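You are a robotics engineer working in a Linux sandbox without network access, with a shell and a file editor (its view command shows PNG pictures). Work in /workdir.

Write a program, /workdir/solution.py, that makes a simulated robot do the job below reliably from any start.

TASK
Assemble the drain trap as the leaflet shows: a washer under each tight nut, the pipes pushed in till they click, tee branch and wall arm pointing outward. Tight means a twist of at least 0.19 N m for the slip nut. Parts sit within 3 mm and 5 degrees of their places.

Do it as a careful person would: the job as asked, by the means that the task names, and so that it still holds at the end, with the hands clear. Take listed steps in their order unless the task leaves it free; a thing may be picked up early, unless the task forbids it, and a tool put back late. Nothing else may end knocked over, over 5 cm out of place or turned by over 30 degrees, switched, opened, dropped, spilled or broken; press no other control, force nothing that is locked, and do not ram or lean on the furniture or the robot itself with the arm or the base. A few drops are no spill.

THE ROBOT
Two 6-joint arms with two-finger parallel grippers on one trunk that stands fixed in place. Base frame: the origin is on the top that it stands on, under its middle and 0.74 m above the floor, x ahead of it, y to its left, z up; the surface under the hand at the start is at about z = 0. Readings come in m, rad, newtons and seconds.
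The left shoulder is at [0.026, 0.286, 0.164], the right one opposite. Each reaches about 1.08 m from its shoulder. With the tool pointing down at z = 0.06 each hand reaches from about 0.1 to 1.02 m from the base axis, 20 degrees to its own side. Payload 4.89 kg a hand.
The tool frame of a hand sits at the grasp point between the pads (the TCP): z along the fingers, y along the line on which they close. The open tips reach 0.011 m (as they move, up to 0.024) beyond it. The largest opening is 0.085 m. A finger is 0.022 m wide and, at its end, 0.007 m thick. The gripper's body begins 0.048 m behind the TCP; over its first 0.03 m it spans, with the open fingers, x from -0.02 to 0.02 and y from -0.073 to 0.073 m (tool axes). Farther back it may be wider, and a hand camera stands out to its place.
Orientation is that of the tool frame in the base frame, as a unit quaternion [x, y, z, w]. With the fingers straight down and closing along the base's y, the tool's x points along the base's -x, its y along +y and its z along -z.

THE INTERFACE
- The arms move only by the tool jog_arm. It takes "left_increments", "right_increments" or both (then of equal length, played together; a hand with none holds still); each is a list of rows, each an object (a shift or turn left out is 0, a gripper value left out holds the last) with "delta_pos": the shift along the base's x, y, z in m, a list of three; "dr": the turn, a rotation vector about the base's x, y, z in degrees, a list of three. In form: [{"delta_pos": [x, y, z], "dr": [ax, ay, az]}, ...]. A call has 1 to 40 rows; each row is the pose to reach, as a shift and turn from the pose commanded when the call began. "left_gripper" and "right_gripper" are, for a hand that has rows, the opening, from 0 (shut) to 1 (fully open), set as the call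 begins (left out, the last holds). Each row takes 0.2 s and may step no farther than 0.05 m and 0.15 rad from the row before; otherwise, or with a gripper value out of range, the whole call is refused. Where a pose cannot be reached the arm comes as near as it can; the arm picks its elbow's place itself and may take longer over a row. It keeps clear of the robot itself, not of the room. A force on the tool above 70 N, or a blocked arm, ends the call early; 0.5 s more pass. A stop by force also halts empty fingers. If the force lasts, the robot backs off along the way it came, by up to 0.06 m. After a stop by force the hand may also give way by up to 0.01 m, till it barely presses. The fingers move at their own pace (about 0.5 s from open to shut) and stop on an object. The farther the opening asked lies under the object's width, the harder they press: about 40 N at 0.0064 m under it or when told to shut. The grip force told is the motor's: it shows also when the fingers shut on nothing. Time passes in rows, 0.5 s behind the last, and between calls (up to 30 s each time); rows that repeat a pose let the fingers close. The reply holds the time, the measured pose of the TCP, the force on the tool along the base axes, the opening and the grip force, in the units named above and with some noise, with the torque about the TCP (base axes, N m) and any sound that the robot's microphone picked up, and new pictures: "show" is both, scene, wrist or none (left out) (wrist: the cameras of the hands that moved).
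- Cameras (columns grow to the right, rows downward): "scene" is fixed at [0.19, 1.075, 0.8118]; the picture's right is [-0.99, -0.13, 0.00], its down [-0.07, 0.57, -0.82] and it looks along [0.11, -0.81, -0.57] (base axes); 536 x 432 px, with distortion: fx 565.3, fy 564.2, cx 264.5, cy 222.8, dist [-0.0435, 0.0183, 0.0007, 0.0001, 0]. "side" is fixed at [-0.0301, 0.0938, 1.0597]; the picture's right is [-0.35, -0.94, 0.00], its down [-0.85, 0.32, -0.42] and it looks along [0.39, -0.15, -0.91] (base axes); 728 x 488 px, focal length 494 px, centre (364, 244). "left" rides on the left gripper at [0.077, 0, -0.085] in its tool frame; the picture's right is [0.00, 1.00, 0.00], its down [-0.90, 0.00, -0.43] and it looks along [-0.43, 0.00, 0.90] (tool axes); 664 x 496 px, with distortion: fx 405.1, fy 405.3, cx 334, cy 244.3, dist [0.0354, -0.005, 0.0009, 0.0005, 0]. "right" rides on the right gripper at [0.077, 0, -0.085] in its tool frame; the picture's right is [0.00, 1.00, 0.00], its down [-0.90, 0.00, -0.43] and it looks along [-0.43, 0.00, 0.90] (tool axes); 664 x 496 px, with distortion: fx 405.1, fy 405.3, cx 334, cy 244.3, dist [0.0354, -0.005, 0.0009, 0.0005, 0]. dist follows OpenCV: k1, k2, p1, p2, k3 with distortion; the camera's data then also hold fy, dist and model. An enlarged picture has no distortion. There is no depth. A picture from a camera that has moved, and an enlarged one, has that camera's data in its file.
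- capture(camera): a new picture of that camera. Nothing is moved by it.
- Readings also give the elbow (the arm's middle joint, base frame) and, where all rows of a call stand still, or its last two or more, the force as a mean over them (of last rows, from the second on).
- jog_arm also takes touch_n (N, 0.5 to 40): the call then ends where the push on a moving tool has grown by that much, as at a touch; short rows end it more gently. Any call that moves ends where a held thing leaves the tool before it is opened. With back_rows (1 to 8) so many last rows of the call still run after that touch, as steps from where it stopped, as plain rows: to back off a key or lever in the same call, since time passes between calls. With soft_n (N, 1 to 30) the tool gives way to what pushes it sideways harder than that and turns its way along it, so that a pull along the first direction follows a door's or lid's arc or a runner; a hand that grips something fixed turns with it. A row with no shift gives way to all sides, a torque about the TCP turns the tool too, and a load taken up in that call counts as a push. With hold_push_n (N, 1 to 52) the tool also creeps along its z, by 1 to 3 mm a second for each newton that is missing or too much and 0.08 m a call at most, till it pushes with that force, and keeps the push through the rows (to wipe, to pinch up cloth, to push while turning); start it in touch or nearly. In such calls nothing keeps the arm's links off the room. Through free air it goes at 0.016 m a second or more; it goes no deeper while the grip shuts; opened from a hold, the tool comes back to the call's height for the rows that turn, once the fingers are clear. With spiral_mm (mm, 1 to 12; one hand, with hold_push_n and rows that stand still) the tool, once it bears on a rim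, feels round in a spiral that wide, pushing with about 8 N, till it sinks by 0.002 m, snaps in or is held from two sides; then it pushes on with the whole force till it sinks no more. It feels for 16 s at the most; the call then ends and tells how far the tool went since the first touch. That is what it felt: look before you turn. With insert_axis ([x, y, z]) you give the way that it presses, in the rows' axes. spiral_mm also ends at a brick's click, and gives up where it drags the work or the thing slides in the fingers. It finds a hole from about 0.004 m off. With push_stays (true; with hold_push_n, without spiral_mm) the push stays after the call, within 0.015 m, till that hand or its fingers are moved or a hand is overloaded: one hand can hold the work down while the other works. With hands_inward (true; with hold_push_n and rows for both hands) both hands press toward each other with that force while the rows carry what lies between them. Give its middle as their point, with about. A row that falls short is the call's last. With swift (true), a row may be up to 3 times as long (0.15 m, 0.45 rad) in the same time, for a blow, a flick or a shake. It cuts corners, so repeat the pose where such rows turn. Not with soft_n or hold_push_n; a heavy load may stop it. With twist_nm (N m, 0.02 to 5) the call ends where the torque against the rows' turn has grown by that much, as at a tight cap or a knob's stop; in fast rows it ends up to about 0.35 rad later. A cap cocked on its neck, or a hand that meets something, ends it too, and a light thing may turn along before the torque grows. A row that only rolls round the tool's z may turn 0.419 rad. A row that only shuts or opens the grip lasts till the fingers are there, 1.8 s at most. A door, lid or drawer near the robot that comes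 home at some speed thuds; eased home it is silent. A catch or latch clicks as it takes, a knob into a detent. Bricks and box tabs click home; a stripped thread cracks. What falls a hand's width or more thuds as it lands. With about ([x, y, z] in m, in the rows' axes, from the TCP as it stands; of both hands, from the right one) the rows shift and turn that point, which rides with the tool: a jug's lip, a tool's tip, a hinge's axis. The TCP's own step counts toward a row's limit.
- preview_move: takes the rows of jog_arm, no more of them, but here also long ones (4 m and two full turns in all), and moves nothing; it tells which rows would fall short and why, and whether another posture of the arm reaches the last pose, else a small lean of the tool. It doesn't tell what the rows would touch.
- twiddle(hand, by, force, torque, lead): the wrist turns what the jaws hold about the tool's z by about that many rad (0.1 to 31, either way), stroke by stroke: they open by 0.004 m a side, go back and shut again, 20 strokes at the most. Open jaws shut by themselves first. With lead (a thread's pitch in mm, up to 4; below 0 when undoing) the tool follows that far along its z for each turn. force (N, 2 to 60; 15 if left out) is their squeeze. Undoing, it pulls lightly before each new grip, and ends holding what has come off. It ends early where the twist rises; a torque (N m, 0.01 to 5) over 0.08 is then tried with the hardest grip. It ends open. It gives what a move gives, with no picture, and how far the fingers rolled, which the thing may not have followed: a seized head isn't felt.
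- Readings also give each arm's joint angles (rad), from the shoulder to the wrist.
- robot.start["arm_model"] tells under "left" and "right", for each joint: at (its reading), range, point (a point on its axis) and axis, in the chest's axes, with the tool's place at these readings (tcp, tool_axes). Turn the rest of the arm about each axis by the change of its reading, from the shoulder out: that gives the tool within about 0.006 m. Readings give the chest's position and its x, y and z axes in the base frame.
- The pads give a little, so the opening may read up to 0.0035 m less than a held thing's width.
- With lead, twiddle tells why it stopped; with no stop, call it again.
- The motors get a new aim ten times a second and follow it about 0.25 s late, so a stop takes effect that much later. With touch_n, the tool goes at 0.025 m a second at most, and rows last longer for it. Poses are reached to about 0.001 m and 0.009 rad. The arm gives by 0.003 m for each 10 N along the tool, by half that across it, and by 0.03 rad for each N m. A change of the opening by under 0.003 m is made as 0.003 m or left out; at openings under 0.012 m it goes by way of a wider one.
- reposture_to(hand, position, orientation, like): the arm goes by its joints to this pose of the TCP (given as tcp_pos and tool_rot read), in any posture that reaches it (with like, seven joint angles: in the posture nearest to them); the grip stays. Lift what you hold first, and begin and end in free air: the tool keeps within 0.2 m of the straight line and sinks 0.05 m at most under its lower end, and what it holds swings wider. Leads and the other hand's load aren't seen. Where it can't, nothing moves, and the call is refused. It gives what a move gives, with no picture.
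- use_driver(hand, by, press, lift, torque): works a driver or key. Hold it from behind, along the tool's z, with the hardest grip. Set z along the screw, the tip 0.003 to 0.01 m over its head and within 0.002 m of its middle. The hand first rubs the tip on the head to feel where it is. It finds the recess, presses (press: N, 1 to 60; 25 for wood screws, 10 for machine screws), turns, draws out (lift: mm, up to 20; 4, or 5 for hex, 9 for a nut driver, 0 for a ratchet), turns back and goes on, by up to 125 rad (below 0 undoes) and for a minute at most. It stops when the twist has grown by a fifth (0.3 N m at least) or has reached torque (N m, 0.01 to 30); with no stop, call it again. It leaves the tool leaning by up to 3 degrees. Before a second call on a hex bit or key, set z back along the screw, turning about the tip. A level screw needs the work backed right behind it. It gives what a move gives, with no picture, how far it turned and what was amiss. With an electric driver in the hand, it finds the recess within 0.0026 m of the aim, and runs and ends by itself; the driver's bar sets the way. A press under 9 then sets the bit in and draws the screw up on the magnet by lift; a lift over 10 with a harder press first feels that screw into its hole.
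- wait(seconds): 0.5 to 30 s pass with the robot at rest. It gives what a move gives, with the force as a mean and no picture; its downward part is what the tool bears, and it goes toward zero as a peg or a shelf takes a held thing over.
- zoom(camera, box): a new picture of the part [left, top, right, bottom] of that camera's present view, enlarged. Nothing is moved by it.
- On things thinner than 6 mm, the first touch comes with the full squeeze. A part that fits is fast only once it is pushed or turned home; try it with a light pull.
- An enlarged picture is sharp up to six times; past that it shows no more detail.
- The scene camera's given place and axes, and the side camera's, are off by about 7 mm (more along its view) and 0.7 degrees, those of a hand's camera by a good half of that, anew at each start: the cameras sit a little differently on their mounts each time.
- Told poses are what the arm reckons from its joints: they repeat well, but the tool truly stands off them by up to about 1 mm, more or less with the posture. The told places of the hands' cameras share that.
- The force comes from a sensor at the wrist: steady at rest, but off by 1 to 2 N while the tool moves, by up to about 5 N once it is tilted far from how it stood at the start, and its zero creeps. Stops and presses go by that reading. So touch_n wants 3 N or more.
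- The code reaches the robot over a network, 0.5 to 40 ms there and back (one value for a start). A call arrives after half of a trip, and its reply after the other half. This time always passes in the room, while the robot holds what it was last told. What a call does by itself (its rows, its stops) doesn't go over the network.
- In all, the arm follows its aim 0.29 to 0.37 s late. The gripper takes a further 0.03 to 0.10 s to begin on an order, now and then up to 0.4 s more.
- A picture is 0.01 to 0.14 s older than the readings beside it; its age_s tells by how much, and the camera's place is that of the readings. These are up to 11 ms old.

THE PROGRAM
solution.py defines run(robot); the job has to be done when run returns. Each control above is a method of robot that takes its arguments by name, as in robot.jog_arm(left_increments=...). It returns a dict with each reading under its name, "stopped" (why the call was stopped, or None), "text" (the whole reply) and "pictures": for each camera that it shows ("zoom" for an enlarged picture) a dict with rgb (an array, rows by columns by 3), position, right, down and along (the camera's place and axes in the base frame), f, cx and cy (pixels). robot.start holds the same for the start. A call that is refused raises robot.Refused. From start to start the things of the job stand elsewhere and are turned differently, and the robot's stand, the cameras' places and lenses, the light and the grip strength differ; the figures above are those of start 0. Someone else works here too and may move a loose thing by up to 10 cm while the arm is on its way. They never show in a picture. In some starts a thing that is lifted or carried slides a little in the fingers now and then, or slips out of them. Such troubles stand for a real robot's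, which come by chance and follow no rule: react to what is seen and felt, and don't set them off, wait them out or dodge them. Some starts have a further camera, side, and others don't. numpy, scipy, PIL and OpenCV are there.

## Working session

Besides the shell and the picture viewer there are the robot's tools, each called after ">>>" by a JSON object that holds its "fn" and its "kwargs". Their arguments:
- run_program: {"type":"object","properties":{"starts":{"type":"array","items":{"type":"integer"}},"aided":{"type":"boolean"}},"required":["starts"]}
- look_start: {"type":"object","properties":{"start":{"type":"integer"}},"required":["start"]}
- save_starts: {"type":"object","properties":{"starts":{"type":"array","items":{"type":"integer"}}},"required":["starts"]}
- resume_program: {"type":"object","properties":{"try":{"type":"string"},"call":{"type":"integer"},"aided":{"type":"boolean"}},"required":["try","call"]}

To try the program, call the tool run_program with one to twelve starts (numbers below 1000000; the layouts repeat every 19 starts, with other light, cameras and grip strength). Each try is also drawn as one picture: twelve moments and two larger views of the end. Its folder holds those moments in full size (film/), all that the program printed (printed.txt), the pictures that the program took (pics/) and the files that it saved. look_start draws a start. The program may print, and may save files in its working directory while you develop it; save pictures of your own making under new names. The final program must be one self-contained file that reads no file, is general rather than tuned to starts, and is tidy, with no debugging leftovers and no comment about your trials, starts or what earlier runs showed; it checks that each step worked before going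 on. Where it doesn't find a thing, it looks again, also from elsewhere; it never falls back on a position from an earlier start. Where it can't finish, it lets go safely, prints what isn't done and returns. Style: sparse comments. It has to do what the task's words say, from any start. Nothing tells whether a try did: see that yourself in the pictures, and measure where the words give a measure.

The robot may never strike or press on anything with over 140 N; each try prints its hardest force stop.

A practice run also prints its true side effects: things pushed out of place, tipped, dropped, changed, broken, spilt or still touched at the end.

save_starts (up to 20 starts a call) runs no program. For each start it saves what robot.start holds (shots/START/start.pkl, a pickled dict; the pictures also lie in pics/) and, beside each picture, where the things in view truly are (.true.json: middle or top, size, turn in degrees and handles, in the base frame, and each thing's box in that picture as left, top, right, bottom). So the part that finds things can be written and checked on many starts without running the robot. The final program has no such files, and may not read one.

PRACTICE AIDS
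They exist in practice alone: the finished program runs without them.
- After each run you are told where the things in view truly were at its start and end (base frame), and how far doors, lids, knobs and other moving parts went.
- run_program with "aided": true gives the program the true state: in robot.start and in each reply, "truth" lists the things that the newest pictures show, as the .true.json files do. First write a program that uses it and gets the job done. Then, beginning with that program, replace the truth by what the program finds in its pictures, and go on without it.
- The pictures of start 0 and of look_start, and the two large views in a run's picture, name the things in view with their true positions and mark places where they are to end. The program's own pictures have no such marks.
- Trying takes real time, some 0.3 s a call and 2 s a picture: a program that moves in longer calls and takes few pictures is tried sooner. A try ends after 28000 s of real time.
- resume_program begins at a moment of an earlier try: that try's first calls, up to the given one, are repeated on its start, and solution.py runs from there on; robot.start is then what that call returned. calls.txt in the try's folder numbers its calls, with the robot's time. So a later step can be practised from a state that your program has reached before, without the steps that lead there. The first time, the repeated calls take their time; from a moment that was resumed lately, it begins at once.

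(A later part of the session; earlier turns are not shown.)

View /workdir/m1.png

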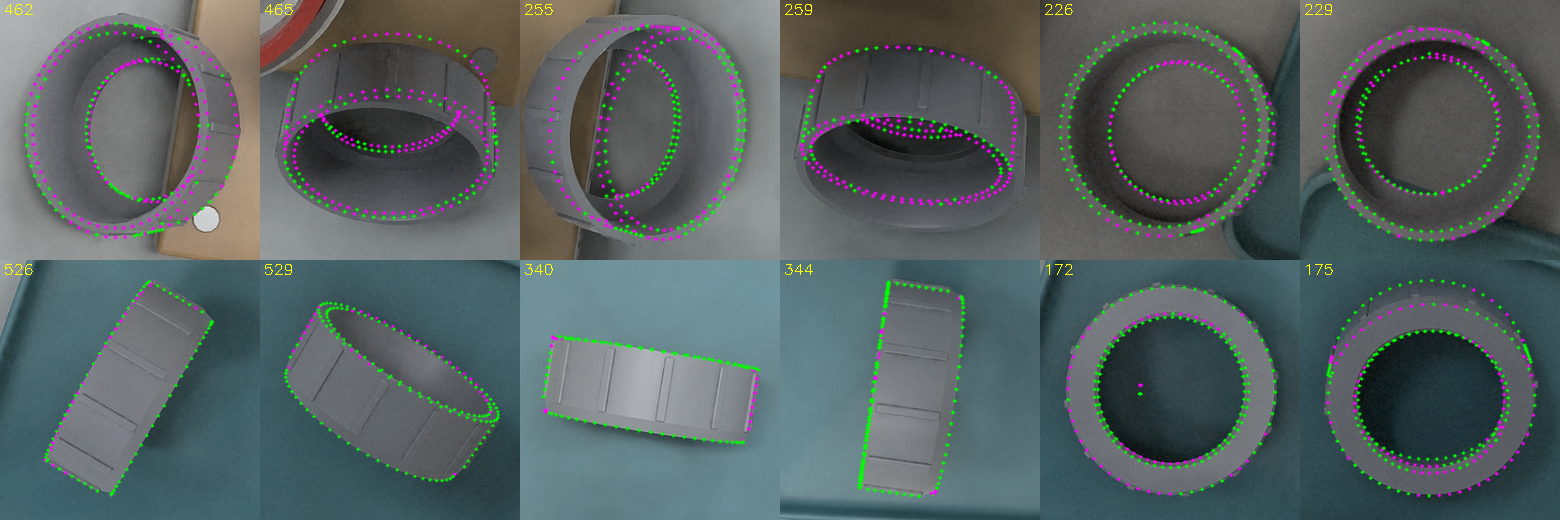

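```bash
cd /workdir && wc -l src/*.py && cat src/a_core.py src/dev.py src/b_arm.py
```

```text
  157 src/a_core.py
  159 src/b_arm.py
  336 src/c_fit.py
  122 src/d_shapes.py
    4 src/dev.py
  153 src/e_find.py
  185 src/f_scene.py
  216 src/g_eyes.py
  290 src/h_hand.py
  312 src/i_job.py
 1934 total
from contextlib import contextmanager, suppress
from itertools import product

import numpy as np
import cv2
from numpy.lib.stride_tricks import sliding_window_view
from scipy.ndimage import gaussian_filter
from scipy.optimize import least_squares
from scipy.spatial.transform import Rotation as Rot

MM = 0.001
UP = np.array([0.0, 0.0, 1.0])
DOWN = np.diag([-1.0, 1.0, -1.0])
CAM_AT = np.array([0.077, 0.0, -0.085])
CAM_TILT = np.radians(25.4)
CAM_AXES = np.array([[0, 1, 0], [-np.cos(CAM_TILT), 0, -np.sin(CAM_TILT)], [-np.sin(CAM_TILT), 0, np.cos(CAM_TILT)]]).T
FULL_OPEN = 0.085
BENCH_X, BENCH_Y = (0.05, 0.52), (-0.62, 0.58)
MAST = [(0.0, 0.0, 0.04, 1.2), (0.04, 0.0, 0.04, 0.11)]
OTHER_BASE = np.array([0.06, -0.42, 0.147])
SHELF_X, SHELF_Z = 0.38, 0.635
MAX_ROLL = 169.0


def rot(v):
    return cv2.Rodrigues(np.asarray(v, float))[0]


def ry(deg):
    return rot([0, np.radians(deg), 0])


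def rz(deg):
    return rot([0, 0, np.radians(deg)])


def heading(deg):
    return rz(deg)[:, 0]


def bearing(v):
    return float(np.degrees(np.arctan2(v[1], v[0])))


def wrap(deg):
    return (deg + 180.0) % 360.0 - 180.0


def unit(v):
    return v / np.linalg.norm(v)


def vec(x, y, z):
    return np.array([x, y, z], float)


def flat(v):
    return float(np.hypot(v[0], v[1]))


def tip_reach(width):
    """How far the fingertips stand beyond the TCP at this opening."""
    return float(np.interp(width, [0.02, 0.038, 0.044, 0.052, 0.07, 0.085], [0.0243, 0.0232, 0.0222, 0.0208, 0.0165, 0.011]))


class Pose:
    """A tool pose: pointing down, turned by yaw (degrees, unwrapped), then leant about the base's x and y (degrees)."""

    def __init__(self, p, yaw=0.0, lean=(0.0, 0.0)):
        self.p = np.array(p, float)
        self.yaw = float(yaw)
        self.lean = np.array(lean, float)
        self.R = rot(np.radians([*self.lean, 0.0])) @ rz(self.yaw) @ DOWN
        self.sideways = np.hypot(*self.lean) > 42

    @staticmethod
    def of(p, R, near_yaw):
        axis = np.cross(-UP, R[:, 2])
        size = np.linalg.norm(axis)
        lean = axis * (np.arctan2(size, -R[2, 2]) / size if size > 1e-9 else 1.0)
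        yaw = bearing((rot(-lean) @ R @ DOWN)[:, 0])
        return Pose(p, near_yaw + wrap(yaw - near_yaw), np.degrees(lean[:2]))

    @staticmethod
    def pitched(p, yaw, pitch):
        """A positive pitch brings the hand's camera up on top."""
        return Pose(p, yaw, pitch * rz(yaw)[:2, 1])

    def spun(self):
        """This pose at each yaw that the wrist may have for it."""
        return [Pose(self.p, yaw, self.lean) for yaw in wrap(self.yaw) + np.array([-360, 0, 360]) if -290 < yaw < 200]

    def moved(self, d):
        return Pose(self.p + d, self.yaw, self.lean)

    def at(self, z):
        return Pose([self.p[0], self.p[1], z], self.yaw, self.lean)

    def toward(self, other, t):
        return Pose(self.p + t * (other.p - self.p), self.yaw + t * (other.yaw - self.yaw),
                    self.lean + t * (other.lean - self.lean))

    def turn_to(self, other):
        return np.radians(abs(other.yaw - self.yaw) + np.linalg.norm(other.lean - self.lean))

    def world(self, local):
        return self.p + np.asarray(local) @ self.R.T

    def local(self, world):
        return (np.asarray(world) - self.p) @ self.R


def looking_at(target, yaw, dist, pitch=25.0):
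    """The tool pose that has the target in the middle of the hand's picture; at pitch 25 the view is straight down."""
    pose = Pose.pitched(target, yaw, pitch)
    return pose.moved(-pose.R @ (CAM_AT + dist * CAM_AXES[:, 2]))


class Picture:
    def __init__(self, data, mount, fingers):
        self.fingers = fingers
        self.rgb = np.asarray(data['rgb'])
        self.h, self.w = self.rgb.shape[:2]
        self.f = np.array([data['f'], data.get('fy', data['f'])], float)
        self.c = np.array([data['cx'], data['cy']], float)
        self.dist = np.array(data['dist'], float) if 'dist' in data else None
        self.told_p = np.array(data['position'], float)
        u, _, vt = np.linalg.svd(np.array([data['right'], data['down'], data['along']], float).T)
        self.told_R = u @ vt
        self.correct(mount)
        self.channels = None

    def correct(self, mount):
        self.p = self.told_p + self.told_R @ mount[:3]
        self.R = self.told_R @ rot(mount[3:])

    def project(self, points):
        d = (np.asarray(points) - self.p) @ self.R
        n = d[..., :2] / np.maximum(d[..., 2:], 1e-3)
        if self.dist is not None:
            k1, k2, p1, p2, k3 = self.dist
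            x, y = np.clip(n[..., 0], -1.6, 1.6), np.clip(n[..., 1], -1.6, 1.6)
            r2 = x * x + y * y
            k = 1 + r2 * (k1 + r2 * (k2 + r2 * k3))
            n = np.stack([x * k + 2 * p1 * x * y + p2 * (r2 + 2 * x * x),
                          y * k + p1 * (r2 + 2 * y * y) + 2 * p2 * x * y], -1)
        return n * self.f + self.c

    def scale(self, point):
        return self.f[0] / max((np.asarray(point) - self.p) @ self.R[:, 2], 1e-3)

    def inside(self, uv, margin=2):
        return ((uv[..., 0] >= margin) & (uv[..., 0] < self.w - margin)
                & (uv[..., 1] >= margin) & (uv[..., 1] < self.h - margin))

    def shows(self, points, margin=2):
        return self.inside(self.project(points), margin) & ~self.fingers.hides(self.p, points)
import time  #DEV
np.set_printoptions(suppress=True, linewidth=200, precision=1)  #DEV
def note(*a): print(*a, file=open('log.txt', 'a'), flush=True)  #DEV
def show(t): return '%s y%.1f ' % (t.p * 1e3, t.yaw) + ('l%s' % t.lean if hasattr(t, 'lean') else 't%.1f s%.2f' % (t.tilt, getattr(t, 'share', 0)))  #DEV


class Trouble(Exception):
    """A step did not work out; it may be tried again."""


class Missing(Trouble):
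    def __init__(self, kind, hint=None):
        super().__init__(f'the {kind.name} is not to be found')
        self.kind, self.hint = kind, hint


class Shifted(Trouble):
    def __init__(self):
        super().__init__('the trap is not where it was')


class Posture:
    """How an arm stands at a tool pose: the places of its joints, the wrist's roll (degrees) and the stretch."""

    def __init__(self, arm, pose):
        z, shoulder = pose.R[:, 2], arm.shoulder
        self.wrist = wrist = pose.p - 0.242 * z
        azimuth = bearing(wrist - shoulder) + arm.side * np.degrees(np.arcsin(min(0.134 / flat(wrist - shoulder), 1)))
        across = heading(azimuth + 90)
        link = unit(np.cross(z, across))
        self.roll = pose.yaw - azimuth
        self.roll += wrap(np.degrees(np.arctan2(-link @ pose.R[:, 1], -link @ pose.R[:, 0])) - self.roll)
        self.offset = arm.side * 0.134 * across
        self.end = wrist - 0.1 * link + self.offset
        self.stretch = np.linalg.norm(self.end - shoulder)
        along = (self.end - shoulder) / self.stretch
        c = np.clip((0.425 ** 2 + self.stretch ** 2 - 0.392 ** 2) / (2 * 0.425 * self.stretch), -1, 1)
        self.elbow = shoulder + 0.425 * (c * along + np.sqrt(1 - c * c) * np.cross(along, across))
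        self.shoulder = shoulder

    def forearm(self):
        return np.vstack([np.linspace(self.end, self.elbow, 8), (self.end + self.wrist) / 2])

    def upper_arm(self):
        return np.vstack([np.linspace(self.shoulder * [1, 1, 0], self.shoulder, 5), self.shoulder - np.outer([0.4, 0.8, 1.2], self.offset),
                          np.linspace(self.shoulder, self.elbow, 9) - self.offset])


class Arm:
    def __init__(self, robot, name):
        self.robot, self.name = robot, name
        self.side = 1.0 if name == 'left' else -1.0
        self.mount, self.clicks = np.zeros(6), 0
        self.lens = robot.start['pictures'][name]
        self.shoulder = np.add(robot.start['arm_model'][name]['point'][0], robot.start['chest position'])
        self.read(robot.start)
        self.resume()

    def read(self, reply):
        n = self.name
        joints = reply[n + '_joint angles']
        self.pose = Pose.of(reply[n + '_tcp_pos'], Rot.from_quat(reply[n + '_tool_rot']).as_matrix(),
                            self.side * np.degrees(joints[6] - joints[0]))
        self.force = np.array(reply.get(n + '_mean force', reply[n + '_wrist_force']))
        self.torque = np.array(reply[n + '_torque'])
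        self.width = reply[n + '_grip_width']
        self.stopped = reply.get('stopped')
        self.clicks += 'snap' in str(reply.get('heard'))
        self.reply = reply  #DEV
        if reply.get('heard') or self.stopped and 'as was asked' not in self.stopped and 'twist at' not in self.stopped: note('  ! t%.0f' % reply['clock'], reply.get('heard'), '|', (self.stopped or '')[:130], show(self.pose))  #DEV

    def resume(self):
        """Rows count from the commanded pose, which after a stop is known only by the readings."""
        self.aim, self.readings = self.pose, 1

    def rows(self, poses):
        rows, last = [], np.zeros(3)
        for pose in poses:
            turn = Rot.from_matrix(pose.R @ self.aim.R.T).as_rotvec(degrees=True)
            if np.linalg.norm(turn - last) > 180:
                turn -= 360 * unit(turn)
            rows.append({'delta_pos': (pose.p - self.aim.p).tolist(), 'dr': turn.tolist()})
            last = turn
        return {self.name + '_increments': rows}

    def call(self, control, **arguments):
        try:
            return getattr(self.robot, control)(**arguments)
        except self.robot.Refused as refusal:
            raise Trouble(f'the robot refused a call: {refusal}')

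    def jog(self, poses, opening=None, **options):
        if opening is not None:
            options[self.name + '_gripper'] = float(np.clip(opening / FULL_OPEN, 0, 1))
        self.read(self.call('jog_arm', **self.rows(poses), **options))
        self.aim = poses[-1]
        if np.linalg.norm(self.pose.p - self.aim.p) > 0.025 or self.pose.turn_to(self.aim) > 0.15:
            self.stopped = self.stopped or 'out of reach'
        if self.stopped or 'hold_push_n' in options:
            self.resume()

    def twiddle(self, by, lead):
        self.read(self.call('twiddle', hand=self.name, by=by, force=15, torque=0.3, lead=lead))
        self.resume()
        note(' twiddle', show(self.pose), self.reply.get('fingers rolled'), self.reply.get('strokes'))  #DEV
        return 'twist' in str(self.stopped)

    def steps(self, way, step, turn):
        poses, last = [], self.aim
        for pose in way:
            n = int(np.ceil(max(np.linalg.norm(pose.p - last.p) / step, last.turn_to(pose) / turn, 1e-3)))
            poses += [last.toward(pose, (i + 1) / n) for i in range(n)]
            last = pose
        return poses

    def move(self, *way, step=0.03, turn=0.13, opening=None, **options):
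        poses = self.steps(way, step, turn) + [way[-1]] * 2
        n = 40 if self.aim.turn_to(way[-1]) < 2.6 else 20
        for i in range(0, len(poses), n):
            self.jog(poses[i:i + n], opening, **options)
            if self.stopped:
                return False
        return True

    def go(self, *way, **options):
        """Moves through free air to the end of the way."""
        for _ in range(3):
            if not self.move(*way, **options):
                raise Trouble('the arm was stopped on its way')
            off = np.linalg.norm(self.pose.p - self.aim.p)
            if off < 1.5 * MM and self.pose.turn_to(self.aim) < 0.02:
                self.readings = min(self.readings + 1, 5)
                self.aim = self.aim.toward(self.pose, 1 / self.readings)
                return
            self.resume()
            way = way[-1:]
        if off > 3 * MM:
            raise Trouble('the arm fell short of its goal')

    def shift(self, d, **options):
        return self.move(self.aim.moved(d), **options)

    def grip(self, opening):
        self.jog([self.aim] * 5, opening)

    def can(self, *way):
        text = self.call('preview_move', **self.rows(self.steps(way, 1.0, 1.5)))['text']
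        self.why = text  #DEV
        return 'fall short' not in text

    def shot(self, data):
        return Picture(data, self.mount, Fingers(self.pose, self.width))

    def picture(self):
        return self.shot(self.robot.capture(camera=self.name)['pictures'][self.name])

    def zoom(self, centre, radius):
        R = self.pose.R @ CAM_AXES
        view = self.shot(dict(self.lens, position=self.pose.world(CAM_AT), right=R[:, 0], down=R[:, 1], along=R[:, 2]))
        half = np.clip(radius * view.scale(centre), view.h / 12, view.h / 2) * np.array([view.w / view.h, 1.0])
        uv = np.clip(view.project(centre), half, [view.w, view.h] - half)
        box = [int(round(v)) for v in (*(uv - half), *(uv + half))]
        return self.shot(self.robot.zoom(camera=self.name, box=box)['pictures']['zoom'])
```

```bash
cd /workdir && cat src/c_fit.py src/d_shapes.py
```

```text
def sample(image, uv):
    uv = np.asarray(uv, np.float32)
    rows = uv.reshape(-1, uv.shape[-2], 2)
    out = cv2.remap(image, rows[..., 0].copy(), rows[..., 1].copy(), cv2.INTER_LINEAR, borderMode=cv2.BORDER_REPLICATE)
    return out.reshape(uv.shape[:-1] + image.shape[2:])


def channels(pic):
    """Logarithm of brightness, redness and yellowness; shade changes only the first."""
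    if pic.channels is None:
        rgb = cv2.GaussianBlur(pic.rgb.astype(np.float32), (0, 0), 1.0)
        r, g, b = (np.log(rgb[..., i] + 12.0) for i in range(3))
        pic.channels = np.dstack([np.log(rgb.mean(2) + 12.0), r - g, g - b])
    return pic.channels


def grain(image):
    """The direction across the edge at each place, as a complex number of twice its angle."""
    gx, gy = (cv2.Sobel(image.astype(np.float32), cv2.CV_32F, *d) / 8 for d in ((0, 1), (1, 0)))
    return np.sum((gx + 1j * gy) ** 2, -1) / (np.sum(gx * gx + gy * gy, -1) + 0.02 ** 2)


def strength(change, polarity):
    """How well a change of the channels fits an edge; a polarity of zeros takes any change."""
    polarity = polarity.reshape(polarity.shape[:1] + (1,) * (change.ndim - 2) + (3,))
    return np.where(polarity.any(-1), np.sum(change * polarity, -1), np.linalg.norm(change, axis=-1) - 0.01)


def frame_of(axis):
    axis = unit(np.asarray(axis, float))
    side = unit(np.cross([0.0, 1.0, 0.0] if abs(axis[1]) < 0.9 else [1.0, 0.0, 0.0], axis))
    return np.stack([side, np.cross(axis, side), axis], 1)


ANY, LIGHTER, REDDER, WARMER = np.zeros(3), vec(1, 0, 0), vec(0, 1, 0), vec(0, 0.7, 0.7)


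class Shape:
    """Edges and bulk of a thing in its own frame, given in mm. A polarity is the change of colour going outward."""

    def __init__(self):
        self.blocks, self.tubes = [], []

    def add(self, points, tangents, out, radius, polarity, outline=0):
        n = len(points)
        self.blocks.append((points * MM, tangents, out, np.full(n, radius * MM), np.tile(polarity, (n, 1)),
                            np.full(n, outline), np.full(n, len(self.blocks))))
        (self.points, self.tangents, self.out, self.radius, self.polarity, self.outline,
         self.block) = map(np.concatenate, zip(*self.blocks))
        self.middle = (self.points.min(0) + self.points.max(0)) / 2
        self.size = float(np.linalg.norm(self.points - self.middle, axis=1).max())
        return self

    def rim(self, radius, height, polarity=ANY, outline=0, origin=(0, 0, 0), axis=UP, n=60):
        """With outline +1 or -1, only the arc counts whose outward side faces toward or away from the camera."""
        F = frame_of(axis)
        a = (np.arange(n)[:, None] + 0.5) * 2 * np.pi / n
        out = np.cos(a) * F[:, 0] + np.sin(a) * F[:, 1]
        return self.add(origin + height * F[:, 2] + radius * out, np.cross(F[:, 2], out), out, 0, polarity, outline)

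    def flanks(self, line, radius):
        """The two outlines of a pipe that runs along the line."""
        tangents = np.gradient(line, axis=0)
        tangents /= np.linalg.norm(tangents, axis=1, keepdims=True)
        for sign in (1, -1):
            self.add(line, sign * tangents, tangents, radius, ANY)
        return self

    def line(self, start, end, out, polarity, outline, n=16):
        points = np.linspace(start, end, 2 * n + 1)[1::2]
        along = unit(np.subtract(end, start))
        return self.add(points, np.tile(along, (n, 1)), np.tile(out, (n, 1)), 0, polarity, outline)

    def bulk(self, inner, outer, start, end):
        start, end = np.array(start) * MM, np.array(end) * MM
        self.tubes.append((start, unit(end - start), np.linalg.norm(end - start), inner * MM, outer * MM))
        return self

    def pipe(self, radius, start, end, n=16):
        return self.flanks(np.linspace(start, end, 2 * n + 1)[1::2], radius).bulk(0, radius, start, end)


class Thing:
    fast = False

    def __init__(self, shape, p, R=np.eye(3)):
        self.shape, self.p, self.R = shape, np.array(p, float), R

    @property
    def kind(self):
        return self.shape.kind

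    @property
    def axis(self):
        return self.R[:, 2]

    @property
    def yaw(self):
        return bearing(self.R[:, 0])

    @property
    def tilt(self):
        return float(np.degrees(np.arccos(np.clip(self.R[2, 2], -1, 1))))

    @property
    def middle(self):
        return self.world(self.shape.middle)

    @property
    def bottom(self):
        middles, _, rises = self.slices()
        return float(np.min(middles[:, 2] - rises))

    def turned(self, R):
        return Thing(self.shape, self.middle - R @ self.shape.middle, R)

    def slices(self):
        """Middles and radii of the discs along a part's axis and the balls along its branch, and how far they reach up."""
        x, z, r = self.kind.slices.T
        return self.world(np.column_stack([x, 0 * x, z])), r, r * np.where(x > 0, 1, flat(self.axis))

    def world(self, local):
        return self.p + np.asarray(local) @ self.R.T

    def local(self, world):
        return (np.asarray(world) - self.p) @ self.R

    def on(self, frame):
        return Thing(self.shape, frame.world(self.p), frame.R @ self.R)

    def within(self, frame):
        return Thing(self.shape, frame.local(self.p), frame.R.T @ self.R)

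    def changed(self, x):
        return Thing(self.shape, self.p + x[:3], rot(x[3:]) @ self.R)

    def edges(self, eye):
        s = self.shape
        points, tangents, out = self.world(s.points), s.tangents @ self.R.T, s.out @ self.R.T
        round_ = s.radius > 0
        if round_.any():
            t, r = tangents[round_], s.radius[round_, None]
            to = eye - points[round_]
            to -= t * np.sum(to * t, 1, keepdims=True)
            far = np.maximum(np.linalg.norm(to, axis=1, keepdims=True), 1.01 * r)
            out[round_] = to * r / far ** 2 + np.cross(t, to / far) * np.sqrt(1 - (r / far) ** 2)
            points[round_] += r * out[round_]
        return points, tangents, out

    def distances(self, points):
        local, gaps = self.local(points), []
        for start, axis, length, _, outer in self.shape.tubes:
            h = (local - start) @ axis
            r = np.linalg.norm(local - start - h[..., None] * axis, axis=-1)
            gaps.append(np.hypot(np.maximum(r - outer, 0), h - np.clip(h, 0, length)))
        return np.min(gaps, 0)

    def hides(self, eye, points):
        to = (eye - points) / np.linalg.norm(eye - points, axis=1, keepdims=True)
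        passing = np.sum((self.middle - points) * to, 1, keepdims=True) + 1.05 * self.shape.size * np.linspace(-1, 1, 60)
        steps = np.hstack([np.tile(np.arange(1.2, 12, 1.2) * MM, (len(points), 1)), np.maximum(passing, 1.2 * MM)])
        local = self.local(points[:, None] + steps[..., None] * to[:, None])
        hidden = np.zeros(len(points), bool)
        for start, axis, length, inner, outer in self.shape.tubes:
            h = (local - start) @ axis
            r2 = np.sum((local - start) ** 2, -1) - h * h
            hidden |= ((h > 0) & (h < length) & (r2 >= inner * (inner + 0.8 * MM)) & (r2 < (outer - 0.4 * MM) ** 2)).any(1)
        return hidden


class Fingers:
    def __init__(self, pose, width):
        self.pose, self.width = pose, width

    def hides(self, eye, points):
        eye, points = self.pose.local(eye), self.pose.local(points)
        way = np.where(np.abs(points - eye) < 1e-9, 1e-9, points - eye)
        tip, y = tip_reach(self.width) + 1.5 * MM, self.width / 2 - 1.5 * MM
        hidden = np.zeros(points.shape[:-1], bool)
        for low, high in (((-0.0125, y, -0.06), (0.0125, y + 0.011, tip)),
                          ((-0.0125, y, -0.06), (0.0125, y + 0.022, tip - 0.018)),
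                          ((-0.02, y - 0.005, -0.08), (0.02, y + 0.036, tip - 0.045))):
            for side in ([1, 1, 1], [1, -1, 1]):
                a, b = (np.multiply(low, side) - eye) / way, (np.multiply(high, side) - eye) / way
                enter, leave = np.minimum(a, b).max(-1), np.maximum(a, b).min(-1)
                hidden |= (enter < leave) & (enter < 1)
        return hidden


class Sight:
    """The edges of a thing as one picture shows them."""

    def __init__(self, pic, thing, others=()):
        self.pic, self.thing = pic, thing
        points, tangents, out = thing.edges(pic.p)
        use = (thing.shape.outline * np.sum((pic.p - points) * out, 1) >= 0) | ((pic.p - points) @ thing.axis < 0)
        for body in (thing, *others):
            use &= ~body.hides(pic.p, points)
        self.due = int(use.sum())
        self.use = use & pic.shows(points, 4)
        self.points, self.polarity = points[self.use], thing.shape.polarity[self.use]
        self.uv = pic.project(self.points)
        self.along = pic.project(self.points + 1e-4 * tangents[self.use]) - self.uv
        self.along /= np.linalg.norm(self.along, axis=1, keepdims=True) + 1e-12
        normal = self.along[:, ::-1] * [1, -1]
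        self.normal = normal * np.sign(np.sum(normal * (pic.project(self.points + 1e-4 * out[self.use]) - self.uv), 1))[:, None]
        self.scale = pic.scale(thing.p)

    def scores(self, shifts, blur):
        """How well the edges match under each of the small shifts (m)."""
        if not len(self.uv):
            return np.zeros(len(shifts))
        image = channels(self.pic)
        gap = max(1.0, blur * self.scale)
        if gap > 1.5:
            image = cv2.GaussianBlur(image, (0, 0), 0.7 * gap)
        J = np.stack([self.pic.project(self.points + d) - self.uv for d in np.eye(3) * MM], 1) / MM
        uv = self.uv[:, None] + np.einsum('sk,nkj->nsj', shifts, J)
        change = sample(image, uv + gap * self.normal[:, None]) - sample(image, uv - gap * self.normal[:, None])
        value = strength(change, self.polarity)
        return np.mean(np.sign(value) * np.sqrt(np.minimum(np.abs(value), 0.2)) * self.pic.inside(uv), 0)

    def match(self, reach):
        """Finds, for each point, the best edge in the picture within reach (m)."""
        self.found, self.weight = self.uv, np.zeros(len(self.uv))
        if not len(self.uv):
            return self
        span = max(2.0, reach * self.scale)
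        s = np.arange(-np.ceil(span) - 1.5, np.ceil(span) + 1.6, 0.5)
        lines = self.uv[:, None] + s[None, :, None] * self.normal[:, None]
        profile = np.mean([sample(channels(self.pic), lines + t * self.along[:, None]) for t in (-3, -1.5, 0, 1.5, 3)], 0)
        slope = strength(profile[:, 4:] - profile[:, :-4], self.polarity)
        s = s[2:-2]
        peak = (slope[:, 1:-1] >= slope[:, :-2]) & (slope[:, 1:-1] > slope[:, 2:])
        merit = np.where(peak, np.sqrt(np.clip(slope[:, 1:-1], 0, 0.25)), 0) * np.exp(-0.5 * (s[1:-1] / span) ** 2)
        i, k = np.arange(len(merit)), merit.argmax(1) + 1
        a, b, c = slope[i, k - 1], slope[i, k], slope[i, k + 1]
        offset = s[k] + 0.25 * (a - c) / np.minimum(a - 2 * b + c, -1e-9)
        self.found = self.uv + np.clip(offset, -span, span)[:, None] * self.normal
        self.weight = np.clip((b - 0.012) / 0.06, 0, 1) * (merit.max(1) > 0)
        return self

    def misses(self, thing):
        uv = self.pic.project(thing.edges(self.pic.p)[0][self.use])
        return np.sum((uv - self.found) * self.normal, 1) / self.scale


class Fit:
    """Fits the n numbers of model(x), which yields (picture, thing, things in the way), to the edges in the pictures.
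    The numbers are scaled so that 1 is a likely size."""

    def __init__(self, model, n, reaches=(1.2, 0.8, 0.5, 0.4, 0.4), x=None):
        x = np.zeros(n) if x is None else np.array(x, float)
        for reach in np.array(reaches) * MM:
            sights = [Sight(*seen).match(reach) for seen in model(x)]
            weight = np.concatenate([s.weight for s in sights])

            def misses(v):
                return np.concatenate([s.misses(seen[1]) for s, seen in zip(sights, model(v))])

            r0 = misses(x)
            J = np.stack([(misses(x + d) - r0) / 1e-3 for d in np.eye(n) * 1e-3], 1)
            step = np.zeros(n)
            for soft in max(reach, 1.5 / min(s.scale for s in sights)) * np.array([1, 0.5, 0.3, 0.25, 0.25]):
                w = weight / (1 + ((r0 + J @ step) / soft) ** 2) ** 2 / (0.5 * MM) ** 2
                step = -np.linalg.solve(J.T @ (w[:, None] * J) + np.eye(n), J.T @ (w * r0) + x)
            x = x + step
        self.x, self.sights = x, sights
        self.miss = misses(x)
        limit = np.concatenate([np.full(len(s.uv), max(0.25 * MM, 0.7 / s.scale)) for s in sights])
        self.good = (weight > 0.1) & (np.abs(self.miss) < limit)
        self.share = self.good.sum() / max(len(weight), 0.6 * sum(s.due for s in sights), 1)


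def locate(pics, thing, others=(), span=(6, 6, 0), turn=(0, 0, 0), axes=np.eye(3)):
    """The thing, sought within span (mm) and turn (degrees) of where it is thought to be, and the share of its edges seen."""
    span = np.array(span, float) * MM
    spread = np.concatenate([np.maximum(span, 0.02 * MM), np.radians(np.maximum(turn, 0.01))])
    start = thing
    for reach in (span, np.minimum(span, span.max() / 6)):
        step = max(reach.max() / 9, 0.25 * MM)
        grid = [np.arange(-(r // d), r // d + 1) * d for r, d in zip(reach, (step, step, max(2 * step, reach[2] / 2.01)))]
        shifts = np.stack(np.meshgrid(*grid), -1).reshape(-1, 3) @ axes.T
        best = sum(Sight(pic, start, others).scores(shifts, 0.6 * step) for pic in pics).argmax()
        start = Thing(thing.shape, start.p + shifts[best], thing.R)

    def placed(x):
        return thing.changed(((x * spread).reshape(2, 3) @ axes.T).ravel())

    first = np.concatenate([(start.p - thing.p) @ axes, np.zeros(3)]) / spread
    wide = (4.0, 2.0) if max(turn) > 2 and thing.shape.size > 0.032 else ()
    fit = Fit(lambda x: [(pic, placed(x), others) for pic in pics], 6, wide + (1.2, 0.8, 0.5, 0.4, 0.4), first)
    found = placed(fit.x)
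    found.share, found.pics = fit.share, pics
    found.fit = fit  #DEV
    return found


def sweep(pic, guess, reach):
    """The poses, out of all that a part may have that rests about there, whose outlines fit the picture best."""
    shape, middle = guess.shape, guess.middle
    F, far, cell = frame_of(pic.p - middle), np.linalg.norm(pic.p - middle), shape.size / 32
    k = int(reach / cell)
    places = middle + np.moveaxis(np.mgrid[-k - 40:k + 41, -k - 40:k + 41], 0, -1) * cell @ F[:, :2].T
    image = sample(cv2.GaussianBlur(channels(pic), (0, 0), 0.4 * cell * pic.scale(middle)), pic.project(places))
    across = grain(image) * pic.shows(places)
    maps = np.array([gaussian_filter((across * np.exp(-2j * np.pi * d / 16)).real, 1.0) for d in range(16)], np.float32)
    windows = sliding_window_view(maps, (2 * k + 1, 2 * k + 1), (1, 2))
    spins, found = np.array([rz(spin) for spin in range(0, 360, 6)]), []
    for tilt in range(0, 181, 15):
        for roll in np.linspace(0, 360, int(24 * np.sin(np.radians(tilt))) * shape.kind.keyed + 1, endpoint=False):
            thing = Thing(shape, -shape.middle).turned(ry(tilt) @ rz(roll))
            points, tangents, _ = thing.edges(far * UP)
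            use = np.flatnonzero(~thing.hides(far * UP, points))[::2]
            nearer = (guess.bottom - middle[2] - np.min(F[2] @ spins @ points.T, 1)) / F[2, 2]
            points, tangents = (np.moveaxis(spins @ v[use].T, 1, 0) for v in (points, tangents))
            i, j = np.clip(np.round(points[:2] * far / (far - points[2] - nearer[:, None]) / cell).astype(int) + 40, 0, 80)
            d = np.round(np.arctan2(tangents[1], tangents[0]) * 16 / np.pi + 8).astype(int) % 16
            weight = np.hypot(*tangents[:2, 0]).astype(np.float32)
            scores = np.einsum('spij,p->sij', windows[d, i, j], weight / (weight.sum() + 10))
            best = scores.max((1, 2))
            for s in best.argmax(), np.argmax(best - (np.abs(wrap(6 * (np.arange(60) - best.argmax()))) < 80)):
                shift = (np.array(np.unravel_index(scores[s].argmax(), scores.shape[1:])) - k) * cell * (1 - nearer[s] / far)
                found.append((scores[s].max(), thing.on(Thing(None, middle + F @ [*shift, nearer[s]], F @ spins[s]))))
    return [thing for _, thing in sorted(found, key=lambda pair: -pair[0])[:14 if shape.kind.keyed else 9]]


def likeliest(pics, guesses, span, axes):
    """The best of these guesses at how a thing lies, each sought within span (mm)."""
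    grid = [np.arange(-(r // d), r // d + 1) * d for r, d in zip(span, (1.5, 1.5, 6 / len(pics)))]
    shifts = np.stack(np.meshgrid(*grid), -1).reshape(-1, 3) @ axes.T * MM
    scores = np.array([sum(Sight(pic, guess).scores(shifts, MM) for pic in pics) for guess in guesses])
    best = [Thing(guesses[i].shape, guesses[i].p + shifts[scores[i].argmax()], guesses[i].R) for i in np.argsort(-scores.max(1))[:5]]
    return max((locate(pics, guess, span=(2, 2, 6), turn=(8, 8, 8), axes=axes) for guess in best), key=lambda thing: thing.share)


SEATED, FREE, FALLEN = range(3)


def socket(shape, x=0, n=60):
    at = vec(x, 0, 0)
    shape.rim(25.05, 0, origin=at, n=n).rim(22.8, 0, origin=at, n=n).rim(19.45, -2.7, LIGHTER, origin=at, n=n)
    return shape.bulk(22.8, 25, at, at - 3 * UP).bulk(0, 25, at - 3.3 * UP, at - 23.5 * UP)


def washer(state, z=0):
    at, shape = z * UP, Shape()
    shape.rim(22.1, 0, -REDDER, -1, at).rim(19.47, -0.5, REDDER, 1, at).rim(19.72, -9, REDDER, -1, at)
    return shape.rim(22.15, -6.3 if state == SEATED else -9, -REDDER, 1, at).bulk(19.6, 22.0, at, at - 9 * UP)


def nut(state, z=0):
    at, shape = z * UP, Shape()
    shape.rim(20.85, 0, origin=at).rim(27.75, -0.3, origin=at)
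    if state == FALLEN:
        shape.rim(19.7, -2.3).rim(26.2, -20).rim(28.6, -20).flanks(np.linspace((0, 0, -2), (0, 0, -18), 8), 28.3)
    else:
        shape.rim(19.8, -1, origin=at).rim(28.5, -20, outline=1, origin=at, n=30)
    return shape.bulk(20.3, 27.5, at, at - 3 * UP).bulk(25.8, 27.8, at - UP, at - 20 * UP)


def spigot(shape, top, bottom, state):
    """The plain lower end of a pipe, part of which a holder or a socket hides."""
    if state == SEATED:
        return shape.pipe(19.1, (0, 0, top), (0, 0, bottom + 36), 12)
    shape.pipe(19.1, (0, 0, top), (0, 0, bottom), 12 if state == FREE else int((top - bottom) / 2.5))
    if state == FALLEN:
        shape.rim(16.8, bottom, LIGHTER, n=30)
    return shape.rim(19.0, bottom, outline=1, n=80 if state == FREE else 40)


def tee(state):
    at, x = vec(0, 0, -46.5), vec(1, 0, 0)
    if state == FALLEN:
        shape = socket(Shape(), n=40).flanks(np.linspace((0, 0, -1), (0, 0, -23), 10), 24.7)
        shape.pipe(22.55, (0, 0, -23.7), (0, 0, -66.5), 18)
    else:
        shape = socket(Shape()).rim(25, -23.7, outline=1, n=30).pipe(22.55, (0, 0, -23.7), (0, 0, -66.5), 8)
    n = 36 if state == FALLEN else 60
    shape.rim(22.55, -66.5, outline=1, n=30).pipe(21.5, at + 32 * x, at + 52 * x).bulk(0, 19, at, at + 32 * x)
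    return spigot(shape.rim(21.5, 32, origin=at, axis=x, n=n).rim(21.5, 52, origin=at, axis=x, n=n), -66.5, -110, state)


def wall_arm(state):
    a = np.radians(np.linspace(0, 90, 21))[:, None]
    bend = 35 * np.hstack([1 - np.cos(a), 0 * a, np.sin(a) - 1])
    shape = Shape().flanks(bend, 19.1).pipe(19.1, (35, 0, 0), (135, 0, 0), 8 if state == FREE else 30)
    if state != FREE:
        shape.rim(19.1, 135, axis=vec(1, 0, 0))
    for i in range(0, 20, 4):
        shape.bulk(0, 19, bend[i], bend[i + 4])
    return spigot(shape, -35, -90, state)


def tailpiece(state):
    shape = Shape().rim(22.55, 0).rim(*((22.55, -3) if state == FALLEN else (16.9, 0)))
    return spigot(shape.bulk(0, 22.5, (0, 0, 0), (0, 0, -3)), -3, -85, state)


def board(shape):
    for out, along, half, wide in ((vec(1, 0, 0), vec(0, 1, 0), 95, 75), (vec(0, 1, 0), vec(1, 0, 0), 75, 95)):
        for sign in (1, -1):
            for z, outline in ((-100, -1), (-118, 1)):
                middle = sign * half * out + z * UP
                shape.line(middle - 0.9 * wide * along, middle + 0.9 * wide * along, sign * out, -WARMER, outline)
    for x in (-46, 46):
        shape.bulk(0, 24, (x, 0, -23), (x, 0, -70))
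    return shape.bulk(0, 34, (-46, 0, -70), (46, 0, -70))


SOCKET = socket(Shape())
SEALED = washer(SEATED, 6.3).rim(25.05, 0).bulk(0, 25, (0, 0, -3.3), (0, 0, -23.5))
NUTTED = nut(SEATED, 9)
BOARD = board(Shape())
BARE_TRAP = socket(socket(Shape(), -46), 46)
TRAY_FLOOR, TRAY_RIM, BOARD_TOP, HOLDER_TOP, TRAP_TOP, NUT_TIGHT = 0.004, 0.012, 0.018, 0.034, 0.118, 0.009
ALL_ROUND = [(offset, 0) for offset in range(0, 360, 15)]


class Kind:
    """A kind of part, in mm. Its frame has z up its axis and x along its branch; length runs from there to its lower end.
    It meets mouth on its socket, sinks in by travel and rests at that height over it. Slices (x, z, radius) enclose it.
    Taken from the top or from the side, it has a width, the fingers reach down it by a bite, and the hand may be turned
    round it by certain offsets, each at a cost. A pipe has straight stretches (x, z, slope, width) to be lifted by."""

    def __init__(self, name, count, draw, length, mouth, travel, rest, slices, top, side, pitches, stretches=()):
        self.name, self.count, self.mouth = name, count, mouth
        self.top, self.side, self.pitches, self.stretches = top, side, pitches, stretches
        self.length, self.travel, self.rest, self.width = np.array([length, travel, rest, top[0]]) * MM
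        self.opening = self.width + 0.014
        self.slices = np.array(slices) * MM
        self.is_pipe, self.keyed = length > 50, self.slices[:, 0].any()
        self.seated, self.free, self.fallen = shapes = [draw(state) for state in (SEATED, FREE, FALLEN)]
        self.shape = self.seated if self.is_pipe else self.free
        for shape in shapes:
            shape.kind = self


WASHER = Kind('washer', 3, washer, 9, SOCKET, 3, 6.2, [(0, 0, 22.5), (0, -9, 22.5)],
              top=(44.2, 5.4, ALL_ROUND), side=(44.2, 5.4, ALL_ROUND), pitches=(0, 8, 16, 24, 32, -8, -16))
NUT = Kind('slip nut', 3, nut, 20, SEALED, 11, 15, [(0, 0, 29), (0, -20, 29)],
           top=(56, 14, ALL_ROUND), side=(56, 19, ALL_ROUND), pitches=(0, 8, 16, 24, 32, 40, -8, -16))
TEE = Kind('tee', 1, tee, 110, NUTTED, 33, 86,
           [(0, 0, 25), (0, -22, 25), (0, -44, 23), (0, -66, 23), (0, -88, 19), (0, -110, 19), (37, -47, 23)],
           top=(48.5, 22, [(180 + s * a, cost) for s in (1, -1) for a, cost in ((45, 0), (75, 0.5), (105, 1.5), (135, 3))]),
           side=(48.5, 22, ALL_ROUND), pitches=(0, 8, 16, 24),
           stretches=[(0, -13, 0, 50), (0, -46, 0, 45.1), (0, -84, 0, 38.1), (0, -97, 0, 38.1), (42, -46.5, 90, 43)])
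WALL_ARM = Kind('wall arm', 1, wall_arm, 90, NUTTED, 33, 66,
                [(0, -35, 19), (0, -62, 19), (0, -90, 19), (10, -8, 22)] + [(x, 0, 20) for x in range(30, 126, 19)],
                top=(38.1, 38, [(0, 0), (180, 30)]),
                side=(38.1, 60, [(s * a, abs(a - 90) / 10) for s in (1, -1) for a in (80, 90, 100, 110)]), pitches=(0, 8, -8),
                stretches=[(0, -77, 0, 38.1), (0, -48, 0, 38.1), (10, -10, 45, 38.1)] + [(x, 0, 90, 38.1) for x in (48, 73, 98, 122)])
TAILPIECE = Kind('tailpiece', 1, tailpiece, 85, NUTTED, 33, 61, [(0, 0, 23), (0, -28, 19), (0, -56, 19), (0, -85, 19)],
                 top=(45, 16, ALL_ROUND), side=(38.1, 48, ALL_ROUND), pitches=(0, 8, 16, 24, 32),
                 stretches=[(0, z, 0, 38.1) for z in (-22, -47, -72)])
KINDS = (WASHER, NUT, WALL_ARM, TEE, TAILPIECE)
```

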